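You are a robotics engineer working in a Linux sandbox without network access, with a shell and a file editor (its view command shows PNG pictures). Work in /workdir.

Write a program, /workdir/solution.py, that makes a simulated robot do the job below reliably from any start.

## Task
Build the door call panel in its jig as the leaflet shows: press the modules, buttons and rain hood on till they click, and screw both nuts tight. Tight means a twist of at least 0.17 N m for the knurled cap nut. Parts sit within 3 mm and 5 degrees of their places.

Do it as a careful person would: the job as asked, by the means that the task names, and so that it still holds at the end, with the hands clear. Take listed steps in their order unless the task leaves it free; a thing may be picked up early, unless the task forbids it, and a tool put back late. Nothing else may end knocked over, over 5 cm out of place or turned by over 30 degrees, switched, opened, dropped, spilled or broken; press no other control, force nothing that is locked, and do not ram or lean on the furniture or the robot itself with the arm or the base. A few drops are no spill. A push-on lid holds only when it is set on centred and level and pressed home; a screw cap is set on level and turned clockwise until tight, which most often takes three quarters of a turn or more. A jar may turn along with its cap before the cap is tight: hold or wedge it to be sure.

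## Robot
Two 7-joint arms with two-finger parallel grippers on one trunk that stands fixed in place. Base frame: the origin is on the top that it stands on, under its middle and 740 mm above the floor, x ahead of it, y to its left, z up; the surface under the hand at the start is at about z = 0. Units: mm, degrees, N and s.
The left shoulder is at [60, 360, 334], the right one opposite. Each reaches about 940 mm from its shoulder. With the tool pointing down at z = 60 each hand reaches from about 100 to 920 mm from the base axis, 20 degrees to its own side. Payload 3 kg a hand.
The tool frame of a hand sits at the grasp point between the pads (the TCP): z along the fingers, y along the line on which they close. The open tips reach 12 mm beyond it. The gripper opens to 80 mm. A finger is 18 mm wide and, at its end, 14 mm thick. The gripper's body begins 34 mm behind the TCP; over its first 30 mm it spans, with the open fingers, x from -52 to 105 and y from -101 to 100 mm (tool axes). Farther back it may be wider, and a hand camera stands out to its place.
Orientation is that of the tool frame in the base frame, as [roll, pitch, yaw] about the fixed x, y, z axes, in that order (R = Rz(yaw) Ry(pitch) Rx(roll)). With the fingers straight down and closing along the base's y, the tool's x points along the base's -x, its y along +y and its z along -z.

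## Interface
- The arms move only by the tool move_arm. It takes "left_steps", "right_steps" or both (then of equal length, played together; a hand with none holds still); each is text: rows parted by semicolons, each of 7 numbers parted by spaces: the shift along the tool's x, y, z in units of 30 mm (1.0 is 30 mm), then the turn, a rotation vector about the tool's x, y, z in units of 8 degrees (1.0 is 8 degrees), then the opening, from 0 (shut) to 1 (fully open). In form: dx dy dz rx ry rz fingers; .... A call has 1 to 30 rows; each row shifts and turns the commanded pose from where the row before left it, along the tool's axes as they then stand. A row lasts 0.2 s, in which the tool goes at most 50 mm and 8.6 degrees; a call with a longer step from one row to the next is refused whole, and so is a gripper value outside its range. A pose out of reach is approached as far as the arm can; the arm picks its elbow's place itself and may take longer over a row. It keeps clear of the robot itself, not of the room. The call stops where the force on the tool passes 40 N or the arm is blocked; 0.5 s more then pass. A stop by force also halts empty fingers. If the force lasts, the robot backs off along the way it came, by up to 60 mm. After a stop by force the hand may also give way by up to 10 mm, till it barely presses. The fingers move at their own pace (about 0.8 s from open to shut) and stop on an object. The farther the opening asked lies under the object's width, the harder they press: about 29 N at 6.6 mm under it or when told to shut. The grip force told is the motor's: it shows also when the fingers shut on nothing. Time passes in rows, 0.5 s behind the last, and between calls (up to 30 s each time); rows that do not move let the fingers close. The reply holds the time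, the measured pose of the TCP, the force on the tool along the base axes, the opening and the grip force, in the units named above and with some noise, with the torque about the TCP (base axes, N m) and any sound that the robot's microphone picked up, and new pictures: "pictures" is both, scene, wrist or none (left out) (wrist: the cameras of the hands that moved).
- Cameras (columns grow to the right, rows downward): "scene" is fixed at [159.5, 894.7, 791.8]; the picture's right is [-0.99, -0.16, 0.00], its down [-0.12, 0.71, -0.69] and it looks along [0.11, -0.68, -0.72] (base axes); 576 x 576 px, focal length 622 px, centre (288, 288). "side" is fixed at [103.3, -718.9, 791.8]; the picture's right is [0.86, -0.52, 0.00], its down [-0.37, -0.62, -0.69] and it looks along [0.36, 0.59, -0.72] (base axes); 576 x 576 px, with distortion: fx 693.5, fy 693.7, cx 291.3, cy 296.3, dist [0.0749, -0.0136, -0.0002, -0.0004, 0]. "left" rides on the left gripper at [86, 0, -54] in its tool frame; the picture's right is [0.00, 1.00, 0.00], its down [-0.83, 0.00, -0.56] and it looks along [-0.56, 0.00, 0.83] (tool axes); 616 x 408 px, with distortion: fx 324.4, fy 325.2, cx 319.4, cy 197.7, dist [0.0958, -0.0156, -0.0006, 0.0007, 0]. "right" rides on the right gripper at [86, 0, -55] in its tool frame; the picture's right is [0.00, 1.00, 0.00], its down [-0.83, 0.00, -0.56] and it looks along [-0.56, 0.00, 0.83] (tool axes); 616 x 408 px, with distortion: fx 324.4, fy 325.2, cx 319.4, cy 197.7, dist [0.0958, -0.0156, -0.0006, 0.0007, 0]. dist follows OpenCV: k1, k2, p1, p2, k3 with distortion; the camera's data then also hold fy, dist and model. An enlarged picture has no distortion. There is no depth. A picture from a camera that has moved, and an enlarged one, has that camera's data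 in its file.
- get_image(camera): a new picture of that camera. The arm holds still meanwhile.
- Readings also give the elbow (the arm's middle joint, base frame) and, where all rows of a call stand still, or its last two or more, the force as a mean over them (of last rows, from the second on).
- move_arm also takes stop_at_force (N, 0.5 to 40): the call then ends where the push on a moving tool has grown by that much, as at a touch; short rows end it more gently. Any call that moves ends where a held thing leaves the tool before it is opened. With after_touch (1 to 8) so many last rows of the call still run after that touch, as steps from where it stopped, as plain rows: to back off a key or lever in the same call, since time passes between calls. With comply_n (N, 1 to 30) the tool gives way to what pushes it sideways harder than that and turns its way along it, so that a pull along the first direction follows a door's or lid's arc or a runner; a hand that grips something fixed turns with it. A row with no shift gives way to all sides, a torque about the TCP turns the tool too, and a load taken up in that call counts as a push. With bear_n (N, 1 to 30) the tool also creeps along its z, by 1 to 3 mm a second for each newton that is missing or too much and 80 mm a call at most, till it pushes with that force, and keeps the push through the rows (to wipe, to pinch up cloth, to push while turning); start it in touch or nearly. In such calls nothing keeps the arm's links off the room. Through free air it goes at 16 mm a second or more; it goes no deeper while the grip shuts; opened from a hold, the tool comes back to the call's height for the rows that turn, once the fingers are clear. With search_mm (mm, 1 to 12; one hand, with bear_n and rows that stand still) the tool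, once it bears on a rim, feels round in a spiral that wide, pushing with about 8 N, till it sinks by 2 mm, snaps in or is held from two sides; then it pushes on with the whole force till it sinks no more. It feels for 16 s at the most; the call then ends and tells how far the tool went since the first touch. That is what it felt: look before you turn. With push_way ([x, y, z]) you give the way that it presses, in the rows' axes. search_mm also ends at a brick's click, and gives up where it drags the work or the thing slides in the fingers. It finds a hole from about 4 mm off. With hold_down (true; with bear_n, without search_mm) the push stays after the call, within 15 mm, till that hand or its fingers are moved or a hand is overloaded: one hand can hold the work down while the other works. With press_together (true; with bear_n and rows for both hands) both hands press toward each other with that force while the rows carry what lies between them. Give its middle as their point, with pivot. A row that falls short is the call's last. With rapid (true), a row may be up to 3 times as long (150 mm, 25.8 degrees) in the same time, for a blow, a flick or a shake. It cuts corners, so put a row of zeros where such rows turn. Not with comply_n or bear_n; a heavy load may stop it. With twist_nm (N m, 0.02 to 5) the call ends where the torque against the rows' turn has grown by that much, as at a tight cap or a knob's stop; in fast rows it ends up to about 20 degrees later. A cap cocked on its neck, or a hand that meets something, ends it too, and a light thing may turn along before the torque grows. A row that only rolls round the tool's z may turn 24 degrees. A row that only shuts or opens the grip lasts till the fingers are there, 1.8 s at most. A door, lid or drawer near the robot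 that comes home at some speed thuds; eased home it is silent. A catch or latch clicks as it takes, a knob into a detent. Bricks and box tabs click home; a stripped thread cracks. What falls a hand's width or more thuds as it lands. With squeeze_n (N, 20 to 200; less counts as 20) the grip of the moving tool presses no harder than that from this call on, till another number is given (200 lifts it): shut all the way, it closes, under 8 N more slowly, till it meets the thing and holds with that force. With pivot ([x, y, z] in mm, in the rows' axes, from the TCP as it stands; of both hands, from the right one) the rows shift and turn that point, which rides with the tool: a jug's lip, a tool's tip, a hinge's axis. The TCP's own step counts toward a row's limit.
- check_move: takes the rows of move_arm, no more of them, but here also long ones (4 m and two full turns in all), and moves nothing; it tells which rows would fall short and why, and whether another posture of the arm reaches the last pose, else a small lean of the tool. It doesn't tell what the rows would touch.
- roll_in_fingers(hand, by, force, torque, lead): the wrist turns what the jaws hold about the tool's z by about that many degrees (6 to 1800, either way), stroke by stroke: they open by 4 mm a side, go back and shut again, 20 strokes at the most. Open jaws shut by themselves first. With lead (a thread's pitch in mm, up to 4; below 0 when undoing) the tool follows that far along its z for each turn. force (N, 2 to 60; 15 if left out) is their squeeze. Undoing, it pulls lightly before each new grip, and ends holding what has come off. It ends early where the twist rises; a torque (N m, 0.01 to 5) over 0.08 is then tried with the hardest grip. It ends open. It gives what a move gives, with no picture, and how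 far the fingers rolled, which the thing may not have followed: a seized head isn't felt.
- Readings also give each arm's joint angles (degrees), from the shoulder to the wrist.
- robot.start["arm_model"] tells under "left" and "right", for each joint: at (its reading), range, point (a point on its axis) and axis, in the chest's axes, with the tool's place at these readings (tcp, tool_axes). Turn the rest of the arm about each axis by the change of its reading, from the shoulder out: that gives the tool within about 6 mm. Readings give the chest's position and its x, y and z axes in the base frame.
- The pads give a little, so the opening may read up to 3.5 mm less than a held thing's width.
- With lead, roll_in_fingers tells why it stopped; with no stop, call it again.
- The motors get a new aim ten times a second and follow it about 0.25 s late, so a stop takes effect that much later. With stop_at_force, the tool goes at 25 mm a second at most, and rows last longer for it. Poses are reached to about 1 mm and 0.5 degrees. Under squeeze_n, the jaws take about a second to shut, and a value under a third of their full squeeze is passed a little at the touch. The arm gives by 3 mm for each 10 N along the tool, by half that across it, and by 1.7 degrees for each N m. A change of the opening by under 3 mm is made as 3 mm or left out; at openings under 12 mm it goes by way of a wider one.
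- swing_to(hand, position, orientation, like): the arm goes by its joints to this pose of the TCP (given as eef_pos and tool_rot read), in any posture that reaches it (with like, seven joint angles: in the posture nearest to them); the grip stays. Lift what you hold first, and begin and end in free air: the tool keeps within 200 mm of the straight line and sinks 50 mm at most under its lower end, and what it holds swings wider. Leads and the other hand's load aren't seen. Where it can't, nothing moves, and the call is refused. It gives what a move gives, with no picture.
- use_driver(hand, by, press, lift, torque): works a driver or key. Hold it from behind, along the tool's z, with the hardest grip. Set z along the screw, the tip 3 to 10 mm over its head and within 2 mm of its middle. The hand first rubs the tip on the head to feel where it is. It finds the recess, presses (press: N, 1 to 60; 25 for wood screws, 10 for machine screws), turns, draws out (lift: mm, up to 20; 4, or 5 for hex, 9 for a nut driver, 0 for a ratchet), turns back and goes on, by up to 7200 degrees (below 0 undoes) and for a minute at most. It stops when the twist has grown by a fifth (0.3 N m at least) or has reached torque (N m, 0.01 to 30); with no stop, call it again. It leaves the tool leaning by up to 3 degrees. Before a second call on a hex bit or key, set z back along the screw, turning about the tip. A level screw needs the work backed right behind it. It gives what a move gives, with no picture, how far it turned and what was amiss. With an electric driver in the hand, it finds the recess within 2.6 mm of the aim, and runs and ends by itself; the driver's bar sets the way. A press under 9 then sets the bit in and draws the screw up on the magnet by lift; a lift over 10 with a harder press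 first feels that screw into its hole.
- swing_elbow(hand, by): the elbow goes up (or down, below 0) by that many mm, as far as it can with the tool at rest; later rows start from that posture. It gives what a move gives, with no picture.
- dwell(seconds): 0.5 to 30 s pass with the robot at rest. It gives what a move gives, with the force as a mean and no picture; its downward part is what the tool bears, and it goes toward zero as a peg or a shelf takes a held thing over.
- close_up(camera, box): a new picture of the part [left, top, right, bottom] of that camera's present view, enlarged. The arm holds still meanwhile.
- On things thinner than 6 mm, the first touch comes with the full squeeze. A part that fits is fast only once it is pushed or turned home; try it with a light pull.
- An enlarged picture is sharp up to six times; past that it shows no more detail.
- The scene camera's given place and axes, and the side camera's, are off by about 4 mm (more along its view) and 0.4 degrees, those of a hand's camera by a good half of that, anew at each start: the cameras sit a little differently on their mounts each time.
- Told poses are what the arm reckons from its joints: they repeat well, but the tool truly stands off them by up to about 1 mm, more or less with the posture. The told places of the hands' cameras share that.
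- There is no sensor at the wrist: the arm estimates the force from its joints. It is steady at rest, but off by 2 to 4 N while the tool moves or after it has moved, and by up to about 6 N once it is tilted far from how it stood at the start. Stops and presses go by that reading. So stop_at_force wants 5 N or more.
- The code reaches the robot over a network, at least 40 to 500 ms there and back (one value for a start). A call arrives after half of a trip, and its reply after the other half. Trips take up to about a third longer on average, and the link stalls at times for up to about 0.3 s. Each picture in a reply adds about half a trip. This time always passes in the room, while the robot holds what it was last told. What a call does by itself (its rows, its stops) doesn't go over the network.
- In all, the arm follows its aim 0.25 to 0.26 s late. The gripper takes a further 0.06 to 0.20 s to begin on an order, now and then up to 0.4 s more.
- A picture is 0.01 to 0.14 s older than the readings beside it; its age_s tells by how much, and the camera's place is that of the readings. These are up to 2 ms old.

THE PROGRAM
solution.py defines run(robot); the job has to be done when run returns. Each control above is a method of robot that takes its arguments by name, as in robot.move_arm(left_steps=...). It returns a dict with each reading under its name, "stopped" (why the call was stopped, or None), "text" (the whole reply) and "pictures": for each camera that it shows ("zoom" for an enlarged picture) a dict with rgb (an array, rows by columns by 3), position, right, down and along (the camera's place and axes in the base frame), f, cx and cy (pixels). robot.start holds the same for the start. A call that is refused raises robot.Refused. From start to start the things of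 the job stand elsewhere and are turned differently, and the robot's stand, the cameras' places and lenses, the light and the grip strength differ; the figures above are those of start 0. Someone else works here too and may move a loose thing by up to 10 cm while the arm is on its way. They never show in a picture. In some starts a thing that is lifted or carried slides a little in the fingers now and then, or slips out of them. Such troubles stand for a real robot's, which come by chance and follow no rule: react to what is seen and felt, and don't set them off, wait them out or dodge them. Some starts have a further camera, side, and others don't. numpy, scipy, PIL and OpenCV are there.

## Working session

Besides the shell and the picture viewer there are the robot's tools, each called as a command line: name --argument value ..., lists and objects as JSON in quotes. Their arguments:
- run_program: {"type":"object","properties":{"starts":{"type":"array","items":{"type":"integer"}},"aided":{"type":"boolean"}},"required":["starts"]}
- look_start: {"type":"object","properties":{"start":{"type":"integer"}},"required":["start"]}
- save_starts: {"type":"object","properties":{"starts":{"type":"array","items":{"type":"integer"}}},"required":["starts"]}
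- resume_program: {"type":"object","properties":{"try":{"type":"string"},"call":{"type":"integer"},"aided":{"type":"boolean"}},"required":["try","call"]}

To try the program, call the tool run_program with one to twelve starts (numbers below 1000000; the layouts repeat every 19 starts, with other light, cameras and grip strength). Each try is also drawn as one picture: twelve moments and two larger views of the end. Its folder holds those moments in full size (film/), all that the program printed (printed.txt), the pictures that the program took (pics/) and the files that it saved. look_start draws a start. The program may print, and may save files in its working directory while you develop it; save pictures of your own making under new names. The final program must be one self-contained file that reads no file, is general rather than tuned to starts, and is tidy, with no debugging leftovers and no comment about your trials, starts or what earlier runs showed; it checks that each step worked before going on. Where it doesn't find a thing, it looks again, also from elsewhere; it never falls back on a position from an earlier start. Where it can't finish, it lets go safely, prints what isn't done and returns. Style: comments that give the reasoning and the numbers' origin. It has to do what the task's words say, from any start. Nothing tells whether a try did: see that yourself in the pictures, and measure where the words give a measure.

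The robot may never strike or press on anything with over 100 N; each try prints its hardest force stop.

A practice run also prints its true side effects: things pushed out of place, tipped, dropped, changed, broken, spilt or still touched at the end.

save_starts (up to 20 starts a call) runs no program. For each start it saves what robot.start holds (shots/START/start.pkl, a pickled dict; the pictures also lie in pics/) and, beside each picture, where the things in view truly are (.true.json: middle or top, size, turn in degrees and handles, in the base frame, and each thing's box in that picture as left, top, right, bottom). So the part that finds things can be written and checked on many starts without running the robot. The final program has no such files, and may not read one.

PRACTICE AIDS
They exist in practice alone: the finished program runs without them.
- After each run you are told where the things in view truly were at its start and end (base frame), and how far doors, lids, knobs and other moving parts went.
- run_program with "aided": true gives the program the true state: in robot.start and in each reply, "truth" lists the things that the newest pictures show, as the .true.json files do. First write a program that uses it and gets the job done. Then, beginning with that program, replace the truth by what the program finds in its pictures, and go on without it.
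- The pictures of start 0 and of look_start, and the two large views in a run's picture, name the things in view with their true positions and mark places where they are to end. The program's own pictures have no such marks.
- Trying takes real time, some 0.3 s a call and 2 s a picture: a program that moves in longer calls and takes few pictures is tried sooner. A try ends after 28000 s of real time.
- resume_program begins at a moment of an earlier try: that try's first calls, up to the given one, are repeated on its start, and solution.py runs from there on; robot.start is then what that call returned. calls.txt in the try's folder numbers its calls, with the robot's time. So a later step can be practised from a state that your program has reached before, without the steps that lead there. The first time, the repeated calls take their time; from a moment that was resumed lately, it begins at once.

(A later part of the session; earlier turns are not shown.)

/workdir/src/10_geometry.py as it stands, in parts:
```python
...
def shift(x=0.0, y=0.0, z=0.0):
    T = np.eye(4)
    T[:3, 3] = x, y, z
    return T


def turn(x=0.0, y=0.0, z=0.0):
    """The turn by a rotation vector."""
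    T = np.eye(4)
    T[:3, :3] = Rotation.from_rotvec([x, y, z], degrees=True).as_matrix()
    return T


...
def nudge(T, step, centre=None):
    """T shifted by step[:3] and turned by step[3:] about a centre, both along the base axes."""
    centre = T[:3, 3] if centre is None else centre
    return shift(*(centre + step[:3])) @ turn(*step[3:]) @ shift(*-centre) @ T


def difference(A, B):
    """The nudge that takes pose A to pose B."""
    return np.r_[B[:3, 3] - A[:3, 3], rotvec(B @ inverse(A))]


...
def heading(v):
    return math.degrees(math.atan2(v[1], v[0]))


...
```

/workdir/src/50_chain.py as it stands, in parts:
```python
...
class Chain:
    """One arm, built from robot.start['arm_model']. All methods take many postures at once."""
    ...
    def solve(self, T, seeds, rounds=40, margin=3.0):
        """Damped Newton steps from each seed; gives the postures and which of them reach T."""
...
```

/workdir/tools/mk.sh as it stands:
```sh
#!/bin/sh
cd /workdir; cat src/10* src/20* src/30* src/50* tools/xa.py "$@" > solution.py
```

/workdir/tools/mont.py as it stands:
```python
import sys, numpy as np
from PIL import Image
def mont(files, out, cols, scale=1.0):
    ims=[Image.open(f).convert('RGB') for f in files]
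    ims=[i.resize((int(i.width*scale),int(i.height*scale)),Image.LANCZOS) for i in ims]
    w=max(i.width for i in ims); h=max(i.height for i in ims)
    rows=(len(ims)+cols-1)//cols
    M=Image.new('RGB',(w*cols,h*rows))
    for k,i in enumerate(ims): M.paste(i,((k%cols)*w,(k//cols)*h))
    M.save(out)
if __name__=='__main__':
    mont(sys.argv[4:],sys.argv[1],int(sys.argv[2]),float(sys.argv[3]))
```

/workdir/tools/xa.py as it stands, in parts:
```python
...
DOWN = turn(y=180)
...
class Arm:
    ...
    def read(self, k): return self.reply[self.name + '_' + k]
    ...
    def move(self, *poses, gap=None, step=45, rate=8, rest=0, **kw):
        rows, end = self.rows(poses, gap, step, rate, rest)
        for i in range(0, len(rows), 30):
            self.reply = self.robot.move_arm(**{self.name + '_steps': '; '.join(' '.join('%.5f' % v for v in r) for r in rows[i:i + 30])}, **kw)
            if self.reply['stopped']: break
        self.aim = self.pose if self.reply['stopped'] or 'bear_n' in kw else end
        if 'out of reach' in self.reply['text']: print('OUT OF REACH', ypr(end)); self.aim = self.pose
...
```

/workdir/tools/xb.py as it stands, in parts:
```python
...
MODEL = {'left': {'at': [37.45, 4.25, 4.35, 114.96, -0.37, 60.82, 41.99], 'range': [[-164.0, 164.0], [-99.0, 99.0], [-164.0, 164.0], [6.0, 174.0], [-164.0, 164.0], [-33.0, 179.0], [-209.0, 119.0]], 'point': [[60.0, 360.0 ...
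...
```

run_program --starts '[13]' --aided true

```text
start 13: the program crashed; ended at 17 s after 90 calls; force stops 0; side effects: none; picture: runs/019_start13/film.png
truly, at the start (base frame, mm): panel backplate middle [309.0, 254.0, 21.0], turned -90.0 degrees; long bus board middle [252.0, 504.0, 9.0], turned -172.0 degrees; panel fascia middle [393.0, 213.0, 10.0], turned -87.0 degrees; camera module middle [271.0, -162.0, 13.0], turned -72.0 degrees; speaker module middle [286.0, -98.0, 13.0], turned -179.0 degrees; red flat button middle [322.0, -229.0, 9.0], turned -152.0 degrees; yellow flat button middle [489.0, -200.0, 9.0], turned 63.0 degrees; green flat button middle [242.0, -36.0, 9.0], turned 94.0 degrees; blue flat button middle [307.0, 14.0, 9.0], turned -26.0 degrees; reader module middle [439.0, -278.0, 13.0], turned 25.0 degrees; knurled cap nut middle [218.0, -174.0, 7.0], turned -149.0 degrees; knurled cap nut middle [524.0, -66.0, 7.0], turned -148.0 degrees; rain hood middle [369.0, -143.0, 17.0], turned -88.0 degrees; leaflet middle [605.0, 205.0, 133.0], turned -91.0 degrees; sealed screw tub middle [646.0, -300.0, 32.0], turned -86.0 degrees; wire reel middle [636.0, -410.0, 24.0], turned -83.0 degrees
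truly, at the end (base frame, mm): panel backplate middle [309.0, 254.0, 21.0], turned -90.0 degrees; long bus board middle [252.0, 504.0, 9.0], turned -172.0 degrees; panel fascia middle [393.0, 213.0, 10.0], turned -87.0 degrees; camera module middle [271.0, -162.0, 13.0], turned -72.0 degrees; speaker module middle [286.0, -98.0, 13.0], turned -179.0 degrees; red flat button middle [322.0, -229.0, 9.0], turned -152.0 degrees; yellow flat button middle [489.0, -200.0, 9.0], turned 63.0 degrees; green flat button middle [242.0, -36.0, 9.0], turned 94.0 degrees; blue flat button middle [307.0, 14.0, 9.0], turned -26.0 degrees; reader module middle [439.0, -278.0, 13.0], turned 25.0 degrees; knurled cap nut middle [218.0, -174.0, 7.0], turned -149.0 degrees; knurled cap nut middle [524.0, -66.0, 7.0], turned -148.0 degrees; rain hood middle [369.0, -143.0, 17.0], turned -88.0 degrees; sealed screw tub middle [646.0, -300.0, 32.0], turned -86.0 degrees; leaflet middle [605.0, 205.0, 133.0], turned -91.0 degrees
8.0 mm and 0.0 degrees')] 
-135 330 0 0 267.5 [("the arm would meet the robot's body", '4.0 mm and 0.0 degrees')] 
-135 330 0 25 400.0 [('the arm is stretched', '8.0 mm and 1.0 degrees')] 
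-135 330 45 0 230.0 [("the arm would meet the robot's body", '8.0 mm and 0.0 degrees')] 
-135 330 90 0 260.0 [("the arm would meet the robot's body", '4.0 mm and 0.0 degrees')] 
-135 330 135 0 207.5 [("the arm would meet the robot's body", '4.0 mm and 0.0 degrees')] 
-135 330 180 0 207.5 [("the arm would meet the robot's body", '8.0 mm and 0.0 degrees')] 
-135 330 180 25 400.0 [('the arm is stretched', '7.0 mm and 2.0 degrees')] 
-135 330 225 0 237.5 [("the arm would meet the robot's body", '4.0 mm and 0.0 degrees')] 
-135 380 0 0 400.0 [('the arm is stretched', '8.0 mm and 0.0 degrees')] 
-135 380 0 25 400.0 [('the arm is stretched', '53.0 mm and 3.0 degrees')] 
-135 380 45 0 400.0 [('the arm is stretched', '8.0 mm and 0.0 degrees')] 
-135 380 90 0 400.0 [('the arm is stretched', '8.0 mm and 1.0 degrees')] 
-135 380 135 0 400.0 [('the arm is stretched', '8.0 mm and 1.0 degrees')] 
-135 380 180 0 400.0 [('the arm is stretched', '8.0 mm and 2.0 degrees')] 
-135 380 180 25 400.0 [('the arm is stretched', '47.0 mm and 10.0 degrees')] 
-135 380 225 0 400.0 [('the arm is stretched', '8.0 mm and 2.0 degrees')] 
Traceback (most recent call last):
  File "solution.py", line 632, in run
    else: L.swing(shift(160, 360, 850) @ turn(y=-80) @ DOWN, like=[0, -60, 0, 130, 0, 70, 0])
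          ~~~~~~~^^^^^^^^^^^^^^^^^^^^^^^^^^^^^^^^^^^^^^^^^^^^^^^^^^^^^^^^^^^^^^^^^^^^^^^^^^^^
  File "solution.py", line 616, in swing
    _swing(a, T, **kw)
    ~~~~~~^^^^^^^^^^^^
  File "solution.py", line 508, in swing
    self.reply = self.robot.swing_to(hand=self.name, position=T[:3, 3].tolist(), orientation=Rotation.from_matrix(T[:3, :3]).as_euler('xyz', degrees=True).tolist(), **kw)
                 ~~~~~~~~~~~~~~~~~~~^^^^^^^^^^^^^^^^^^^^^^^^^^^^^^^^^^^^^^^^^^^^^^^^^^^^^^^^^^^^^^^^^^^^^^^^^^^^^^^^^^^^^^^^^^^^^^^^^^^^^^^^^^^^^^^^^^^^^^^^^^^^^^^^^^^^^^
Refused: it found no way there; nothing moved
```

```bash
cd /workdir; cut -c1-150 runs/019_start13/printed.txt | sed "s/the arm would meet//" | head -95; head -3 runs/019_start13/printed.txt | tail -1
```

```text
[18.0, -19.6, 19.0, 143.5, 7.5, 55.4, 31.7]
left [-45.5, -28.9, 0.3, 130.0, 0.2, 79.0, -0.6]
-45 260 0 0 222.5 [(" the robot's body", '5.0 mm and 0.0 degrees')] right hand would fall short: row 16, 17, 18, 19, 20, 21, 22, 23,
-45 260 0 25 177.5 [(" the robot's body", '7.0 mm and 0.0 degrees')] 
-45 260 45 0 230.0 [(" the robot's body", '8.0 mm and 0.0 degrees')] 
-45 260 90 0 215.0 [(" the robot's body", '8.0 mm and 0.0 degrees')] 
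-45 260 135 0 207.5 [(' the other arm', '6.0 mm and 0.0 degrees')] 
-45 260 180 0 207.5 [(' the other arm', '6.0 mm and 0.0 degrees')] 
-45 260 180 25 162.5 [(" the robot's body", '6.0 mm and 0.0 degrees')] 
-45 260 225 0 230.0 [(" the robot's body", '8.0 mm and 0.0 degrees')] 
-45 330 0 0 275.0 [(' the other arm', '8.0 mm and 0.0 degrees')] 
-45 330 0 25 400.0 [('the arm is stretched', '8.0 mm and 1.0 degrees')] 
-45 330 45 0 245.0 [(' the other arm', '6.0 mm and 0.0 degrees')] 
-45 330 90 0 260.0 [(" the robot's body", '7.0 mm and 0.0 degrees')] 
-45 330 135 0 237.5 [(' the other arm', '7.0 mm and 0.0 degrees')] 
-45 330 180 0 230.0 [(' the other arm', '8.0 mm and 0.0 degrees')] 
-45 330 180 25 400.0 [('the arm is stretched', '7.0 mm and 2.0 degrees')] 
-45 330 225 0 237.5 [(" the robot's body", '6.0 mm and 0.0 degrees')] 
-45 380 0 0 400.0 [('the arm is stretched', '8.0 mm and 0.0 degrees')] 
-45 380 0 25 400.0 [('the arm is stretched', '53.0 mm and 3.0 degrees')] 
-45 380 45 0 400.0 [('the arm is stretched', '8.0 mm and 0.0 degrees')] 
-45 380 90 0 400.0 [('the arm is stretched', '8.0 mm and 1.0 degrees')] 
-45 380 135 0 400.0 [('the arm is stretched', '8.0 mm and 1.0 degrees')] 
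-45 380 180 0 400.0 [('the arm is stretched', '8.0 mm and 2.0 degrees')] 
-45 380 180 25 400.0 [('the arm is stretched', '47.0 mm and 10.0 degrees')] 
-45 380 225 0 400.0 [('the arm is stretched', '8.0 mm and 2.0 degrees')] 
left [-89.9, -28.9, -0.1, 130.1, 0.0, 78.8, -0.1]
-90 260 0 0 222.5 [(" the robot's body", '5.0 mm and 0.0 degrees')] 
-90 260 0 25 177.5 [(" the robot's body", '7.0 mm and 0.0 degrees')] 
-90 260 45 0 230.0 [(" the robot's body", '8.0 mm and 0.0 degrees')] 
-90 260 45 25 207.5 [(" the robot's body", '4.0 mm and 0.0 degrees')] 
-90 260 90 0 215.0 [(" the robot's body", '8.0 mm and 0.0 degrees')] 
-90 260 90 25 185.0 [(" the robot's body", '9.0 mm and 0.0 degrees')] 
-90 260 135 0 192.5 [(' the other arm', '6.0 mm and 0.0 degrees')] 
-90 260 135 25 155.0 [(" the robot's body", '5.0 mm and 0.0 degrees')] 
-90 260 180 0 192.5 [(' the other arm', '6.0 mm and 0.0 degrees')] 
-90 260 180 25 162.5 [(" the robot's body", '6.0 mm and 0.0 degrees')] 
-90 260 225 0 230.0 [(" the robot's body", '8.0 mm and 0.0 degrees')] 
-90 260 225 25 207.5 [(" the robot's body", '5.0 mm and 0.0 degrees')] 
-90 330 0 0 267.5 [(" the robot's body", '4.0 mm and 0.0 degrees')] 
-90 330 0 25 400.0 [('the arm is stretched', '8.0 mm and 1.0 degrees')] 
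-90 330 45 0 237.5 [(' the other arm', '10.0 mm and 0.0 degrees')] 
-90 330 45 25 400.0 [('the arm is stretched', '7.0 mm and 1.0 degrees')] 
-90 330 90 0 260.0 [(" the robot's body", '4.0 mm and 0.0 degrees')] 
-90 330 90 25 400.0 [('the arm is stretched', '6.0 mm and 1.0 degrees')] 
-90 330 135 0 237.5 [(' the other arm', '10.0 mm and 0.0 degrees')] 
-90 330 135 25 400.0 [('the arm is stretched', '6.0 mm and 1.0 degrees')] 
-90 330 180 0 237.5 [(' the other arm', '10.0 mm and 0.0 degrees')] 
-90 330 180 25 400.0 [('the arm is stretched', '7.0 mm and 2.0 degrees')] 
-90 330 225 0 237.5 [(' the other arm', '10.0 mm and 0.0 degrees')] 
-90 330 225 25 400.0 [('the arm is stretched', '6.0 mm and 2.0 degrees')] 
-90 380 0 0 400.0 [('the arm is stretched', '8.0 mm and 0.0 degrees')] 
-90 380 0 25 400.0 [('the arm is stretched', '53.0 mm and 3.0 degrees')] 
-90 380 45 0 400.0 [('the arm is stretched', '8.0 mm and 0.0 degrees')] 
-90 380 45 25 400.0 [('the arm is stretched', '51.0 mm and 4.0 degrees')] 
-90 380 90 0 400.0 [('the arm is stretched', '8.0 mm and 1.0 degrees')] 
-90 380 90 25 400.0 [('the arm is stretched', '49.0 mm and 6.0 degrees')] 
-90 380 135 0 400.0 [('the arm is stretched', '8.0 mm and 1.0 degrees')] 
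-90 380 135 25 400.0 [('the arm is stretched', '47.0 mm and 9.0 degrees')] 
-90 380 180 0 400.0 [('the arm is stretched', '8.0 mm and 2.0 degrees')] 
-90 380 180 25 400.0 [('the arm is stretched', '47.0 mm and 10.0 degrees')] 
-90 380 225 0 400.0 [('the arm is stretched', '8.0 mm and 2.0 degrees')] 
-90 380 225 25 400.0 [('the arm is stretched', '45.0 mm and 13.0 degrees')] 
left [-131.1, -28.8, -3.2, 130.0, -1.4, 79.1, 1.5]
-135 260 0 0 222.5 [(" the robot's body", '5.0 mm and 0.0 degrees')] 
-135 260 0 25 177.5 [(" the robot's body", '7.0 mm and 0.0 degrees')] 
-135 260 45 0 230.0 [(" the robot's body", '8.0 mm and 0.0 degrees')] 
-135 260 90 0 215.0 [(" the robot's body", '8.0 mm and 0.0 degrees')] 
-135 260 135 0 177.5 [(" the robot's body", '6.0 mm and 0.0 degrees')] 
-135 260 180 0 177.5 [(" the robot's body", '9.0 mm and 0.0 degrees')] 
-135 260 180 25 162.5 [(" the robot's body", '6.0 mm and 0.0 degrees')] 
-135 260 225 0 230.0 [(" the robot's body", '8.0 mm and 0.0 degrees')] 
-135 330 0 0 267.5 [(" the robot's body", '4.0 mm and 0.0 degrees')] 
-135 330 0 25 400.0 [('the arm is stretched', '8.0 mm and 1.0 degrees')] 
-135 330 45 0 230.0 [(" the robot's body", '8.0 mm and 0.0 degrees')] 
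-135 330 90 0 260.0 [(" the robot's body", '4.0 mm and 0.0 degrees')] 
-135 330 135 0 207.5 [(" the robot's body", '4.0 mm and 0.0 degrees')] 
-135 330 180 0 207.5 [(" the robot's body", '8.0 mm and 0.0 degrees')] 
-135 330 180 25 400.0 [('the arm is stretched', '7.0 mm and 2.0 degrees')] 
-135 330 225 0 237.5 [(" the robot's body", '4.0 mm and 0.0 degrees')] 
-135 380 0 0 400.0 [('the arm is stretched', '8.0 mm and 0.0 degrees')] 
-135 380 0 25 400.0 [('the arm is stretched', '53.0 mm and 3.0 degrees')] 
-135 380 45 0 400.0 [('the arm is stretched', '8.0 mm and 0.0 degrees')] 
-135 380 90 0 400.0 [('the arm is stretched', '8.0 mm and 1.0 degrees')] 
-135 380 135 0 400.0 [('the arm is stretched', '8.0 mm and 1.0 degrees')] 
-135 380 180 0 400.0 [('the arm is stretched', '8.0 mm and 2.0 degrees')] 
-135 380 180 25 400.0 [('the arm is stretched', '47.0 mm and 10.0 degrees')] 
-135 380 225 0 400.0 [('the arm is stretched', '8.0 mm and 2.0 degrees')] 
Traceback (most recent call last):
  File "solution.py", line 632, in run
    else: L.swing(shift(160, 360, 850) @ turn(y=-80) @ DOWN, like=[0, -60, 0, 130, 0, 70, 0])
-45 260 0 0 222.5 [("the arm would meet the robot's body", '5.0 mm and 0.0 degrees')] right hand would fall short: row 16, 17, 18, 19, 20, 21, 22, 23, 24, 25, 26, 27, 28, 29 (row 16: the arm would meet the robot's body; short by 5.0 mm and 0.0 degrees; no clear posture reaches the last pose from here)
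```

View /workdir/runs/019_start13/film.png

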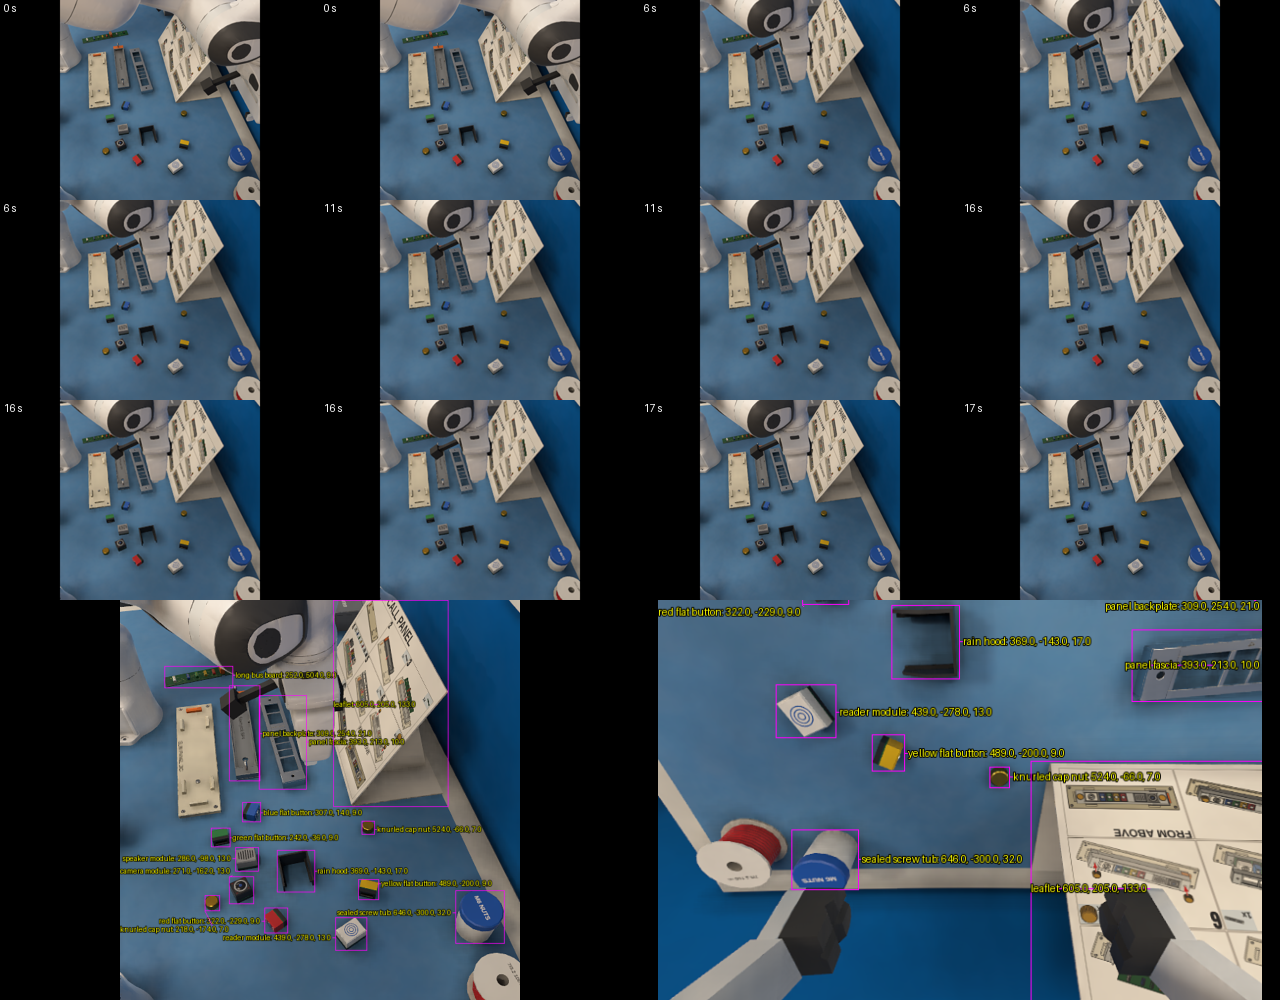

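```bash
cd /workdir; cat > tools/p2.py <<'EOF'
import pickle, re
def text(rows): return '; '.join(' '.join('%.5f' % v for v in r) for r in rows)
def probe(a, poses, tag):
    rows, _ = a.rows(poses, step=4000, rate=400)
    t = a.robot.check_move(**{a.name + '_steps': text(rows)})['text']
    m = re.search(r'row (\d+)', t); k = int(m.group(1)) if m else None
    print(tag, k, None if k is None else poses[k - 1][:3, 3], re.findall(r'\(row \d+: ([^;]*); short by ([^;)]*)', t)[:1], t[:200] if k is None else '')
def arc(a, az, r, z):
    s = 1 if a.name == 'left' else -1
    p = a.aim[:3, 3] - [60, 360 * s, 0]; a0, r0, z0 = heading(p), math.hypot(*p[:2]), p[2]; R0 = a.aim.copy(); R0[:3, 3] = 0
    a.move(*[shift(60, 360 * s, 0) @ turn(z=a0 + (az - a0) * t) @ shift(r0 + (r - r0) * t, 0, z0 + (z - z0) * t) @ turn(z=-a0) @ R0 for t in np.linspace(0, 1, 13)[1:]])
    print(a.name, az, a.read('joint angles'), a.read('elbow'))
def run(robot):
    L, R = Arm(robot, 'left'), Arm(robot, 'right')
    L.move(shift(-80, 0, 430 - L.aim[2, 3]) @ L.aim); print(L.read('joint angles'))
    arc(L, 135, 380, 450)
    R.reply = L.reply
    R.move(shift(400, -100, 300) @ DOWN); print(R.read('joint angles'))
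    for z in (15, 60, 130, 220):
        for az in (0, -30, -60, 30, 60):
            for yaw in (90, 180):
                O = turn(z=az + yaw) @ DOWN; d = np.array([math.cos(math.radians(az)), math.sin(math.radians(az))])
                path = [shift(400, 0, 250) @ turn(z=(az + yaw) / 2) @ DOWN, shift(300, 30 if az > 0 else -30, 150) @ O] + [shift(*(r * d + [0, 0]), z) @ O for r in np.r_[np.arange(200, 20, -7)]]
                if az == -60: path[2:6] = [shift(200, -80, z) @ O, shift(150, -90, z) @ O, shift(110, -110, z) @ O, shift(90, -130, z) @ O]
                probe(R, path, (z, az, yaw))
    for p in ((38, -77), (47, -91), (56, 112), (97, -11), (102, 202), (97, 118)):
        for yaw in range(-90, 181, 30):
            O = turn(z=yaw + 60) @ DOWN
            path = [shift(400, 0, 250) @ turn(z=(yaw + 60) / 2) @ DOWN, shift(250, p[1], 150) @ O] + [shift(x, p[1], 120) @ O for x in np.linspace(200, p[0], 12)] + [shift(*p, z) @ O for z in np.linspace(110, 15, 12)]
            probe(R, path, (p, yaw + 60))
    for p in [(255, 380, 100), (300, -100, 100), (500, -400, 100), (255, 300, 100), (150, -50, 100), (600, -200, 100), (255, 300, 100), (400, -100, 300)]:
        q0 = R.read('joint angles'); c = Chain(MODEL['right'], np.array([0, 0, 334.])); A = R.aim; B = shift(*p) @ turn(z=140) @ DOWN
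        for t in np.linspace(0, 1, 20): q0, ok = c.solve(nudge(A, t * difference(A, B)), q0)
        R.move(B); print(p, R.read('joint angles'), q0[0].round(0))
    arc(R, -135, 380, 450)
    robot.get_image(camera='scene')
EOF
tools/mk.sh tools/xb.py tools/p2.py
```

```text
(no output)
```

run_program --starts '[4]' --aided true

```text
start 4: the program ran to its end; ended at 66 s after 114 calls; force stops 0; side effects: none; picture: runs/020_start4/film.png
truly, at the start (base frame, mm): panel backplate middle [356.0, 270.0, 21.0], turned -88.0 degrees; long bus board middle [169.0, 540.0, 9.0], turned -116.0 degrees; panel fascia middle [435.0, 274.0, 10.0], turned -88.0 degrees; camera module middle [513.0, -26.0, 13.0], turned 7.0 degrees; speaker module middle [205.0, -93.0, 13.0], turned -92.0 degrees; red flat button middle [155.0, 136.0, 9.0], turned -134.0 degrees; yellow flat button middle [440.0, -92.0, 9.0], turned 39.0 degrees; green flat button middle [517.0, 101.0, 9.0], turned 161.0 degrees; blue flat button middle [142.0, 36.0, 9.0], turned 104.0 degrees; reader module middle [407.0, 65.0, 13.0], turned -173.0 degrees; knurled cap nut middle [38.0, -77.0, 7.0], turned 85.0 degrees; knurled cap nut middle [373.0, 8.0, 7.0], turned 46.0 degrees; rain hood middle [415.0, -176.0, 17.0], turned 96.0 degrees; leaflet middle [643.0, 365.0, 133.0], turned -97.0 degrees; sealed screw tub middle [696.0, -250.0, 32.0], turned -86.0 degrees; wire reel middle [686.0, -360.0, 24.0], turned -83.0 degrees
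truly, at the end (base frame, mm): panel backplate middle [356.0, 270.0, 21.0], turned -88.0 degrees; long bus board middle [169.0, 540.0, 9.0], turned -116.0 degrees; panel fascia middle [435.0, 274.0, 10.0], turned -88.0 degrees; camera module middle [513.0, -26.0, 13.0], turned 7.0 degrees; speaker module middle [205.0, -93.0, 13.0], turned -92.0 degrees; red flat button middle [155.0, 136.0, 9.0], turned -134.0 degrees; yellow flat button middle [440.0, -92.0, 9.0], turned 39.0 degrees; green flat button middle [517.0, 101.0, 9.0], turned 161.0 degrees; blue flat button middle [142.0, 36.0, 9.0], turned 104.0 degrees; reader module middle [407.0, 65.0, 13.0], turned -173.0 degrees; knurled cap nut middle [38.0, -77.0, 7.0], turned 85.0 degrees; knurled cap nut middle [373.0, 8.0, 7.0], turned 46.0 degrees; rain hood middle [415.0, -176.0, 17.0], turned 96.0 degrees
e other arm', '11.0 mm and 0.0 degrees')] 
((102, 202), 30) 12 [119.82 202.   120.  ] [('the arm would meet the other arm', '11.0 mm and 0.0 degrees')] 
((102, 202), 60) 12 [119.82 202.   120.  ] [('the arm would meet the other arm', '11.0 mm and 0.0 degrees')] 
((102, 202), 90) 12 [119.82 202.   120.  ] [('the arm would meet the other arm', '11.0 mm and 0.0 degrees')] 
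((102, 202), 120) 11 [128.73 202.   120.  ] [('the arm would meet the other arm', '3.0 mm and 0.0 degrees')] 
((102, 202), 150) 12 [119.82 202.   120.  ] [('the arm would meet the other arm', '11.0 mm and 0.0 degrees')] 
((102, 202), 180) 12 [119.82 202.   120.  ] [('the arm would meet the other arm', '11.0 mm and 0.0 degrees')] 
((102, 202), 210) 12 [119.82 202.   120.  ] [('the arm would meet the other arm', '11.0 mm and 0.0 degrees')] 
((102, 202), 240) 12 [119.82 202.   120.  ] [('the arm would meet the other arm', '11.0 mm and 0.0 degrees')] 
((97, 118), -30) 15 [ 97. 118. 110.] [("the arm would meet the robot's body", '9.0 mm and 0.0 degrees')] 
((97, 118), 0) None None [] every row is in reach
((97, 118), 30) None None [] every row is in reach
((97, 118), 60) None None [] every row is in reach
((97, 118), 90) None None [] every row is in reach
((97, 118), 120) None None [] every row is in reach
((97, 118), 150) None None [] every row is in reach
((97, 118), 180) None None [] every row is in reach
((97, 118), 210) None None [] every row is in reach
((97, 118), 240) None None [] every row is in reach
OUT OF REACH [255.0, 380.0, 100.0, 180.0, 0.0, -40.0]
(255, 380, 100) [32.6, 59.5, 55.3, 84.0, -51.7, 64.2, -24.3] [ 58.  60.  28.  65. -27.  61. -53.]
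(300, -100, 100) [-50.5, 30.0, 84.4, 159.3, -63.1, 34.2, -48.4] [-51.  31.  84. 159. -63.  35. -49.]
(500, -400, 100) [-87.4, 41.2, 74.2, 143.9, -64.8, 44.2, -101.2] [ -86.   42.   74.  143.  -65.   45. -101.]
(255, 300, 100) [29.5, 62.1, 58.5, 89.5, -58.2, 63.2, -36.5] [ 29.  62.  59.  90. -58.  63. -37.]
(150, -50, 100) [-36.4, 16.7, 97.5, 166.6, -48.5, 22.6, -32.0] [-33.  34.  89. 164. -68.  37. -20.]
(600, -200, 100) [-42.1, 44.0, 59.2, 121.2, -54.2, 47.4, -88.3] [-41.  44.  59. 120. -54.  48. -89.]
(255, 300, 100) [31.1, 59.2, 55.0, 90.2, -54.1, 60.6, -38.0] [ 31.  59.  55.  90. -54.  60. -38.]
(400, -100, 300) [-69.8, 49.2, 115.5, 140.6, -45.8, 72.4, -66.4] [-70.  47. 115. 140. -45.  71. -68.]
OUT OF REACH [-208.7, -628.7, 450.0, -180.0, 0.0, 147.59]
right -135 [-164.0, 98.3, 136.0, 127.1, -65.0, 131.2, -39.8] [-233.0, -503.8, 347.0]
```

```bash
cd /workdir; cut -c1-170 runs/020_start4/printed.txt | sed "s/the arm would meet//"
```

```text
[5.8, -20.8, 3.9, 126.0, 1.4, 74.6, 9.1]
left 135 [-73.7, -49.9, -42.6, 130.9, -31.2, 90.4, 40.9] [-51.0, 181.0, 584.1]
[26.4, -19.0, 10.7, 143.8, 4.1, 54.7, 34.2]
(15, 0, 90) 12 [137.   0.  15.] [(" the robot's body", '7.0 mm and 0.0 degrees')] 
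(15, 0, 180) 20 [81.  0. 15.] [(" the robot's body", '4.0 mm and 0.0 degrees')] 
(15, -30, 90) 12 [118.65 -68.5   15.  ] [(" the robot's body", '7.0 mm and 0.0 degrees')] 
(15, -30, 180) 20 [ 70.15 -40.5   15.  ] [(" the robot's body", '4.0 mm and 0.0 degrees')] 
(15, -60, 90) 12 [  68.5  -118.65   15.  ] [(" the robot's body", '7.0 mm and 0.0 degrees')] 
(15, -60, 180) 20 [ 40.5  -70.15  15.  ] [(" the robot's body", '5.0 mm and 0.0 degrees')] 
(15, 30, 90) 12 [118.65  68.5   15.  ] [(" the robot's body", '7.0 mm and 0.0 degrees')] 
(15, 30, 180) 20 [70.15 40.5  15.  ] [(" the robot's body", '4.0 mm and 0.0 degrees')] 
(15, 60, 90) 12 [ 68.5  118.65  15.  ] [(" the robot's body", '7.0 mm and 0.0 degrees')] 
(15, 60, 180) 20 [40.5  70.15 15.  ] [(" the robot's body", '5.0 mm and 0.0 degrees')] 
(60, 0, 90) 15 [116.   0.  60.] [(" the robot's body", '7.0 mm and 0.0 degrees')] 
(60, 0, 180) 22 [67.  0. 60.] [(" the robot's body", '4.0 mm and 0.0 degrees')] 
(60, -30, 90) 14 [106.52 -61.5   60.  ] [(" the robot's body", '6.0 mm and 0.0 degrees')] 
(60, -30, 180) 22 [ 58.02 -33.5   60.  ] [(" the robot's body", '3.0 mm and 0.0 degrees')] 
(60, -60, 90) 6 [  90. -130.   60.] [('joint 4 at its end (1 is at the shoulder)', '6.0 mm and 0.0 degrees')] 
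(60, -60, 180) 6 [  90. -130.   60.] [('joint 4 at its end (1 is at the shoulder)', '6.0 mm and 0.0 degrees')] 
(60, 30, 90) 14 [106.52  61.5   60.  ] [(" the robot's body", '7.0 mm and 0.0 degrees')] 
(60, 30, 180) 22 [58.02 33.5  60.  ] [(" the robot's body", '4.0 mm and 0.0 degrees')] 
(60, 60, 90) 14 [ 61.5  106.52  60.  ] [(" the robot's body", '7.0 mm and 0.0 degrees')] 
(60, 60, 180) 22 [33.5  58.02 60.  ] [(" the robot's body", '4.0 mm and 0.0 degrees')] 
(130, 0, 90) 18 [ 95.   0. 130.] [(" the robot's body", '9.0 mm and 0.0 degrees')] 
(130, 0, 180) 25 [ 46.   0. 130.] [(" the robot's body", '9.0 mm and 0.0 degrees')] 
(130, -30, 90) 17 [ 88.33 -51.   130.  ] [(" the robot's body", '3.0 mm and 0.0 degrees')] 
(130, -30, 180) 24 [ 45.9 -26.5 130. ] [(" the robot's body", '4.0 mm and 0.0 degrees')] 
(130, -60, 90) 5 [ 110. -110.  130.] [('joint 4 at its end (1 is at the shoulder)', '9.0 mm and 0.0 degrees')] 
(130, -60, 180) 5 [ 110. -110.  130.] [('joint 4 at its end (1 is at the shoulder)', '9.0 mm and 0.0 degrees')] 
(130, 30, 90) 16 [ 94.4  54.5 130. ] [(" the robot's body", '5.0 mm and 0.0 degrees')] 
(130, 30, 180) 24 [ 45.9  26.5 130. ] [(" the robot's body", '4.0 mm and 0.0 degrees')] 
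(130, 60, 90) 16 [ 54.5  94.4 130. ] [(" the robot's body", '7.0 mm and 0.0 degrees')] 
(130, 60, 180) 23 [ 30.    51.96 130.  ] [(" the robot's body", '3.0 mm and 0.0 degrees')] 
(220, 0, 90) 21 [ 74.   0. 220.] [(" the robot's body", '10.0 mm and 0.0 degrees')] 
(220, 0, 180) 28 [ 25.   0. 220.] [(" the robot's body", '10.0 mm and 0.0 degrees')] 
(220, -30, 90) 20 [ 70.15 -40.5  220.  ] [(" the robot's body", '6.0 mm and 0.0 degrees')] 
(220, -30, 180) 27 [ 27.71 -16.   220.  ] [(" the robot's body", '8.0 mm and 0.0 degrees')] 
(220, -60, 90) 7 [  86.   -148.96  220.  ] [('joint 2, 4 at its end (1 is at the shoulder)', '21.0 mm and 0.0 degrees')] 
(220, -60, 180) 7 [  86.   -148.96  220.  ] [('joint 2, 4 at its end (1 is at the shoulder)', '21.0 mm and 0.0 degrees')] 
(220, 30, 90) 20 [ 70.15  40.5  220.  ] [(" the robot's body", '7.0 mm and 0.0 degrees')] 
(220, 30, 180) 27 [ 27.71  16.   220.  ] [(" the robot's body", '8.0 mm and 0.0 degrees')] 
(220, 60, 90) 3 [100.   173.21 220.  ] [(' the other arm', '23.0 mm and 0.0 degrees')] 
(220, 60, 180) 3 [100.   173.21 220.  ] [(' the other arm', '16.0 mm and 0.0 degrees')] 
((38, -77), -30) 12 [ 67.45 -77.   120.  ] [(" the robot's body", '17.0 mm and 0.0 degrees')] 
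((38, -77), 0) 20 [ 38.   -77.    66.82] [(" the robot's body", '10.0 mm and 0.0 degrees')] 
((38, -77), 30) 13 [ 52.73 -77.   120.  ] [(" the robot's body", '16.0 mm and 0.0 degrees')] 
((38, -77), 60) 12 [ 67.45 -77.   120.  ] [(" the robot's body", '10.0 mm and 0.0 degrees')] 
((38, -77), 90) 25 [ 38.   -77.    23.64] [(" the robot's body", '4.0 mm and 0.0 degrees')] 
((38, -77), 120) 25 [ 38.   -77.    23.64] [(" the robot's body", '9.0 mm and 0.0 degrees')] 
((38, -77), 150) None None [] every row is in reach
((38, -77), 180) 20 [ 38.   -77.    66.82] [(" the robot's body", '10.0 mm and 0.0 degrees')] 
((38, -77), 210) 13 [ 52.73 -77.   120.  ] [(" the robot's body", '17.0 mm and 0.0 degrees')] 
((38, -77), 240) 12 [ 67.45 -77.   120.  ] [(" the robot's body", '11.0 mm and 0.0 degrees')] 
((47, -91), -30) None None [] every row is in reach
((47, -91), 0) 22 [ 47.   -91.    49.55] [(" the robot's body", '11.0 mm and 0.0 degrees')] 
((47, -91), 30) 14 [ 47. -91. 120.] [(" the robot's body", '17.0 mm and 0.0 degrees')] 
((47, -91), 60) 25 [ 47.   -91.    23.64] [(" the robot's body", '10.0 mm and 0.0 degrees')] 
((47, -91), 90) None None [] every row is in reach
((47, -91), 120) None None [] every row is in reach
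((47, -91), 150) 25 [ 47.   -91.    23.64] [(" the robot's body", '4.0 mm and 0.0 degrees')] 
((47, -91), 180) 22 [ 47.   -91.    49.55] [(" the robot's body", '11.0 mm and 0.0 degrees')] 
((47, -91), 210) 13 [ 60.91 -91.   120.  ] [(" the robot's body", '3.0 mm and 0.0 degrees')] 
((47, -91), 240) 25 [ 47.   -91.    23.64] [(" the robot's body", '11.0 mm and 0.0 degrees')] 
((56, 112), -30) 12 [ 82.18 112.   120.  ] [(" the robot's body", '15.0 mm and 0.0 degrees')] 
((56, 112), 0) 18 [ 56.   112.    84.09] [(" the robot's body", '10.0 mm and 0.0 degrees')] 
((56, 112), 30) None None [] every row is in reach
((56, 112), 60) 22 [ 56.   112.    49.55] [(" the robot's body", '10.0 mm and 0.0 degrees')] 
((56, 112), 90) None None [] every row is in reach
((56, 112), 120) None None [] every row is in reach
((56, 112), 150) 21 [ 56.   112.    58.18] [(" the robot's body", '5.0 mm and 0.0 degrees')] 
((56, 112), 180) None None [] every row is in reach
((56, 112), 210) None None [] every row is in reach
((56, 112), 240) None None [] every row is in reach
((97, -11), -30) 23 [ 97.   -11.    40.91] [(" the robot's body", '8.0 mm and 0.0 degrees')] 
((97, -11), 0) 13 [106.36 -11.   120.  ] [(" the robot's body", '4.0 mm and 0.0 degrees')] 
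((97, -11), 30) None None [] every row is in reach
((97, -11), 60) 20 [ 97.   -11.    66.82] [(" the robot's body", '3.0 mm and 0.0 degrees')] 
((97, -11), 90) 14 [ 97. -11. 120.] [(" the robot's body", '9.0 mm and 0.0 degrees')] 
((97, -11), 120) 24 [ 97.   -11.    32.27] [(" the robot's body", '8.0 mm and 0.0 degrees')] 
((97, -11), 150) None None [] every row is in reach
((97, -11), 180) None None [] every row is in reach
((97, -11), 210) None None [] every row is in reach
((97, -11), 240) 20 [ 97.   -11.    66.82] [(" the robot's body", '3.0 mm and 0.0 degrees')] 
((102, 202), -30) 12 [119.82 202.   120.  ] [(' the other arm', '11.0 mm and 0.0 degrees')] 
((102, 202), 0) 12 [119.82 202.   120.  ] [(' the other arm', '11.0 mm and 0.0 degrees')] 
((102, 202), 30) 12 [119.82 202.   120.  ] [(' the other arm', '11.0 mm and 0.0 degrees')] 
((102, 202), 60) 12 [119.82 202.   120.  ] [(' the other arm', '11.0 mm and 0.0 degrees')] 
((102, 202), 90) 12 [119.82 202.   120.  ] [(' the other arm', '11.0 mm and 0.0 degrees')] 
((102, 202), 120) 11 [128.73 202.   120.  ] [(' the other arm', '3.0 mm and 0.0 degrees')] 
((102, 202), 150) 12 [119.82 202.   120.  ] [(' the other arm', '11.0 mm and 0.0 degrees')] 
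((102, 202), 180) 12 [119.82 202.   120.  ] [(' the other arm', '11.0 mm and 0.0 degrees')] 
((102, 202), 210) 12 [119.82 202.   120.  ] [(' the other arm', '11.0 mm and 0.0 degrees')] 
((102, 202), 240) 12 [119.82 202.   120.  ] [(' the other arm', '11.0 mm and 0.0 degrees')] 
((97, 118), -30) 15 [ 97. 118. 110.] [(" the robot's body", '9.0 mm and 0.0 degrees')] 
((97, 118), 0) None None [] every row is in reach
((97, 118), 30) None None [] every row is in reach
((97, 118), 60) None None [] every row is in reach
((97, 118), 90) None None [] every row is in reach
((97, 118), 120) None None [] every row is in reach
((97, 118), 150) None None [] every row is in reach
((97, 118), 180) None None [] every row is in reach
((97, 118), 210) None None [] every row is in reach
((97, 118), 240) None None [] every row is in reach
OUT OF REACH [255.0, 380.0, 100.0, 180.0, 0.0, -40.0]
(255, 380, 100) [32.6, 59.5, 55.3, 84.0, -51.7, 64.2, -24.3] [ 58.  60.  28.  65. -27.  61. -53.]
(300, -100, 100) [-50.5, 30.0, 84.4, 159.3, -63.1, 34.2, -48.4] [-51.  31.  84. 159. -63.  35. -49.]
(500, -400, 100) [-87.4, 41.2, 74.2, 143.9, -64.8, 44.2, -101.2] [ -86.   42.   74.  143.  -65.   45. -101.]
(255, 300, 100) [29.5, 62.1, 58.5, 89.5, -58.2, 63.2, -36.5] [ 29.  62.  59.  90. -58.  63. -37.]
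(150, -50, 100) [-36.4, 16.7, 97.5, 166.6, -48.5, 22.6, -32.0] [-33.  34.  89. 164. -68.  37. -20.]
(600, -200, 100) [-42.1, 44.0, 59.2, 121.2, -54.2, 47.4, -88.3] [-41.  44.  59. 120. -54.  48. -89.]
(255, 300, 100) [31.1, 59.2, 55.0, 90.2, -54.1, 60.6, -38.0] [ 31.  59.  55.  90. -54.  60. -38.]
(400, -100, 300) [-69.8, 49.2, 115.5, 140.6, -45.8, 72.4, -66.4] [-70.  47. 115. 140. -45.  71. -68.]
OUT OF REACH [-208.7, -628.7, 450.0, -180.0, 0.0, 147.59]
right -135 [-164.0, 98.3, 136.0, 127.1, -65.0, 131.2, -39.8] [-233.0, -503.8, 347.0]
```

```bash
cd /workdir; ls runs/020_start4/film runs/020_start4/pics runs/007_start1/pics runs/008_start13/pics; python3 tools/mont.py view/a.png 3 1.0 $(ls runs/007_start1/pics/*.png | grep -v 000_) runs/020_start4/pics/1*scene.png runs/020_start4/pics/000_side.png shots/9/pics/000_scene.png
```

```text
runs/007_start1/pics:
000_left.json
000_left.png
000_right.json
000_right.png
000_scene.json
000_scene.png
000_side.json
000_side.png
006_zoom.json
006_zoom.png
008_zoom.json
008_zoom.png
009_zoom.json
009_zoom.png
012_zoom.json
012_zoom.png
014_zoom.json
014_zoom.png
046_scene.json
046_scene.png

runs/008_start13/pics:
000_left.json
000_left.png
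000_right.json
000_right.png
000_scene.json
000_scene.png
000_side.json
000_side.png

runs/020_start4/film:
00_0s.png
01_8s.png
02_13s.png
03_18s.png
04_24s.png
05_29s.png
06_42s.png
07_49s.png
08_56s.png
09_65s.png
10_66s.png
11_66s.png

runs/020_start4/pics:
000_left.json
000_left.png
000_right.json
000_right.png
000_scene.json
000_scene.png
000_side.json
000_side.png
124_scene.json
124_scene.png
```

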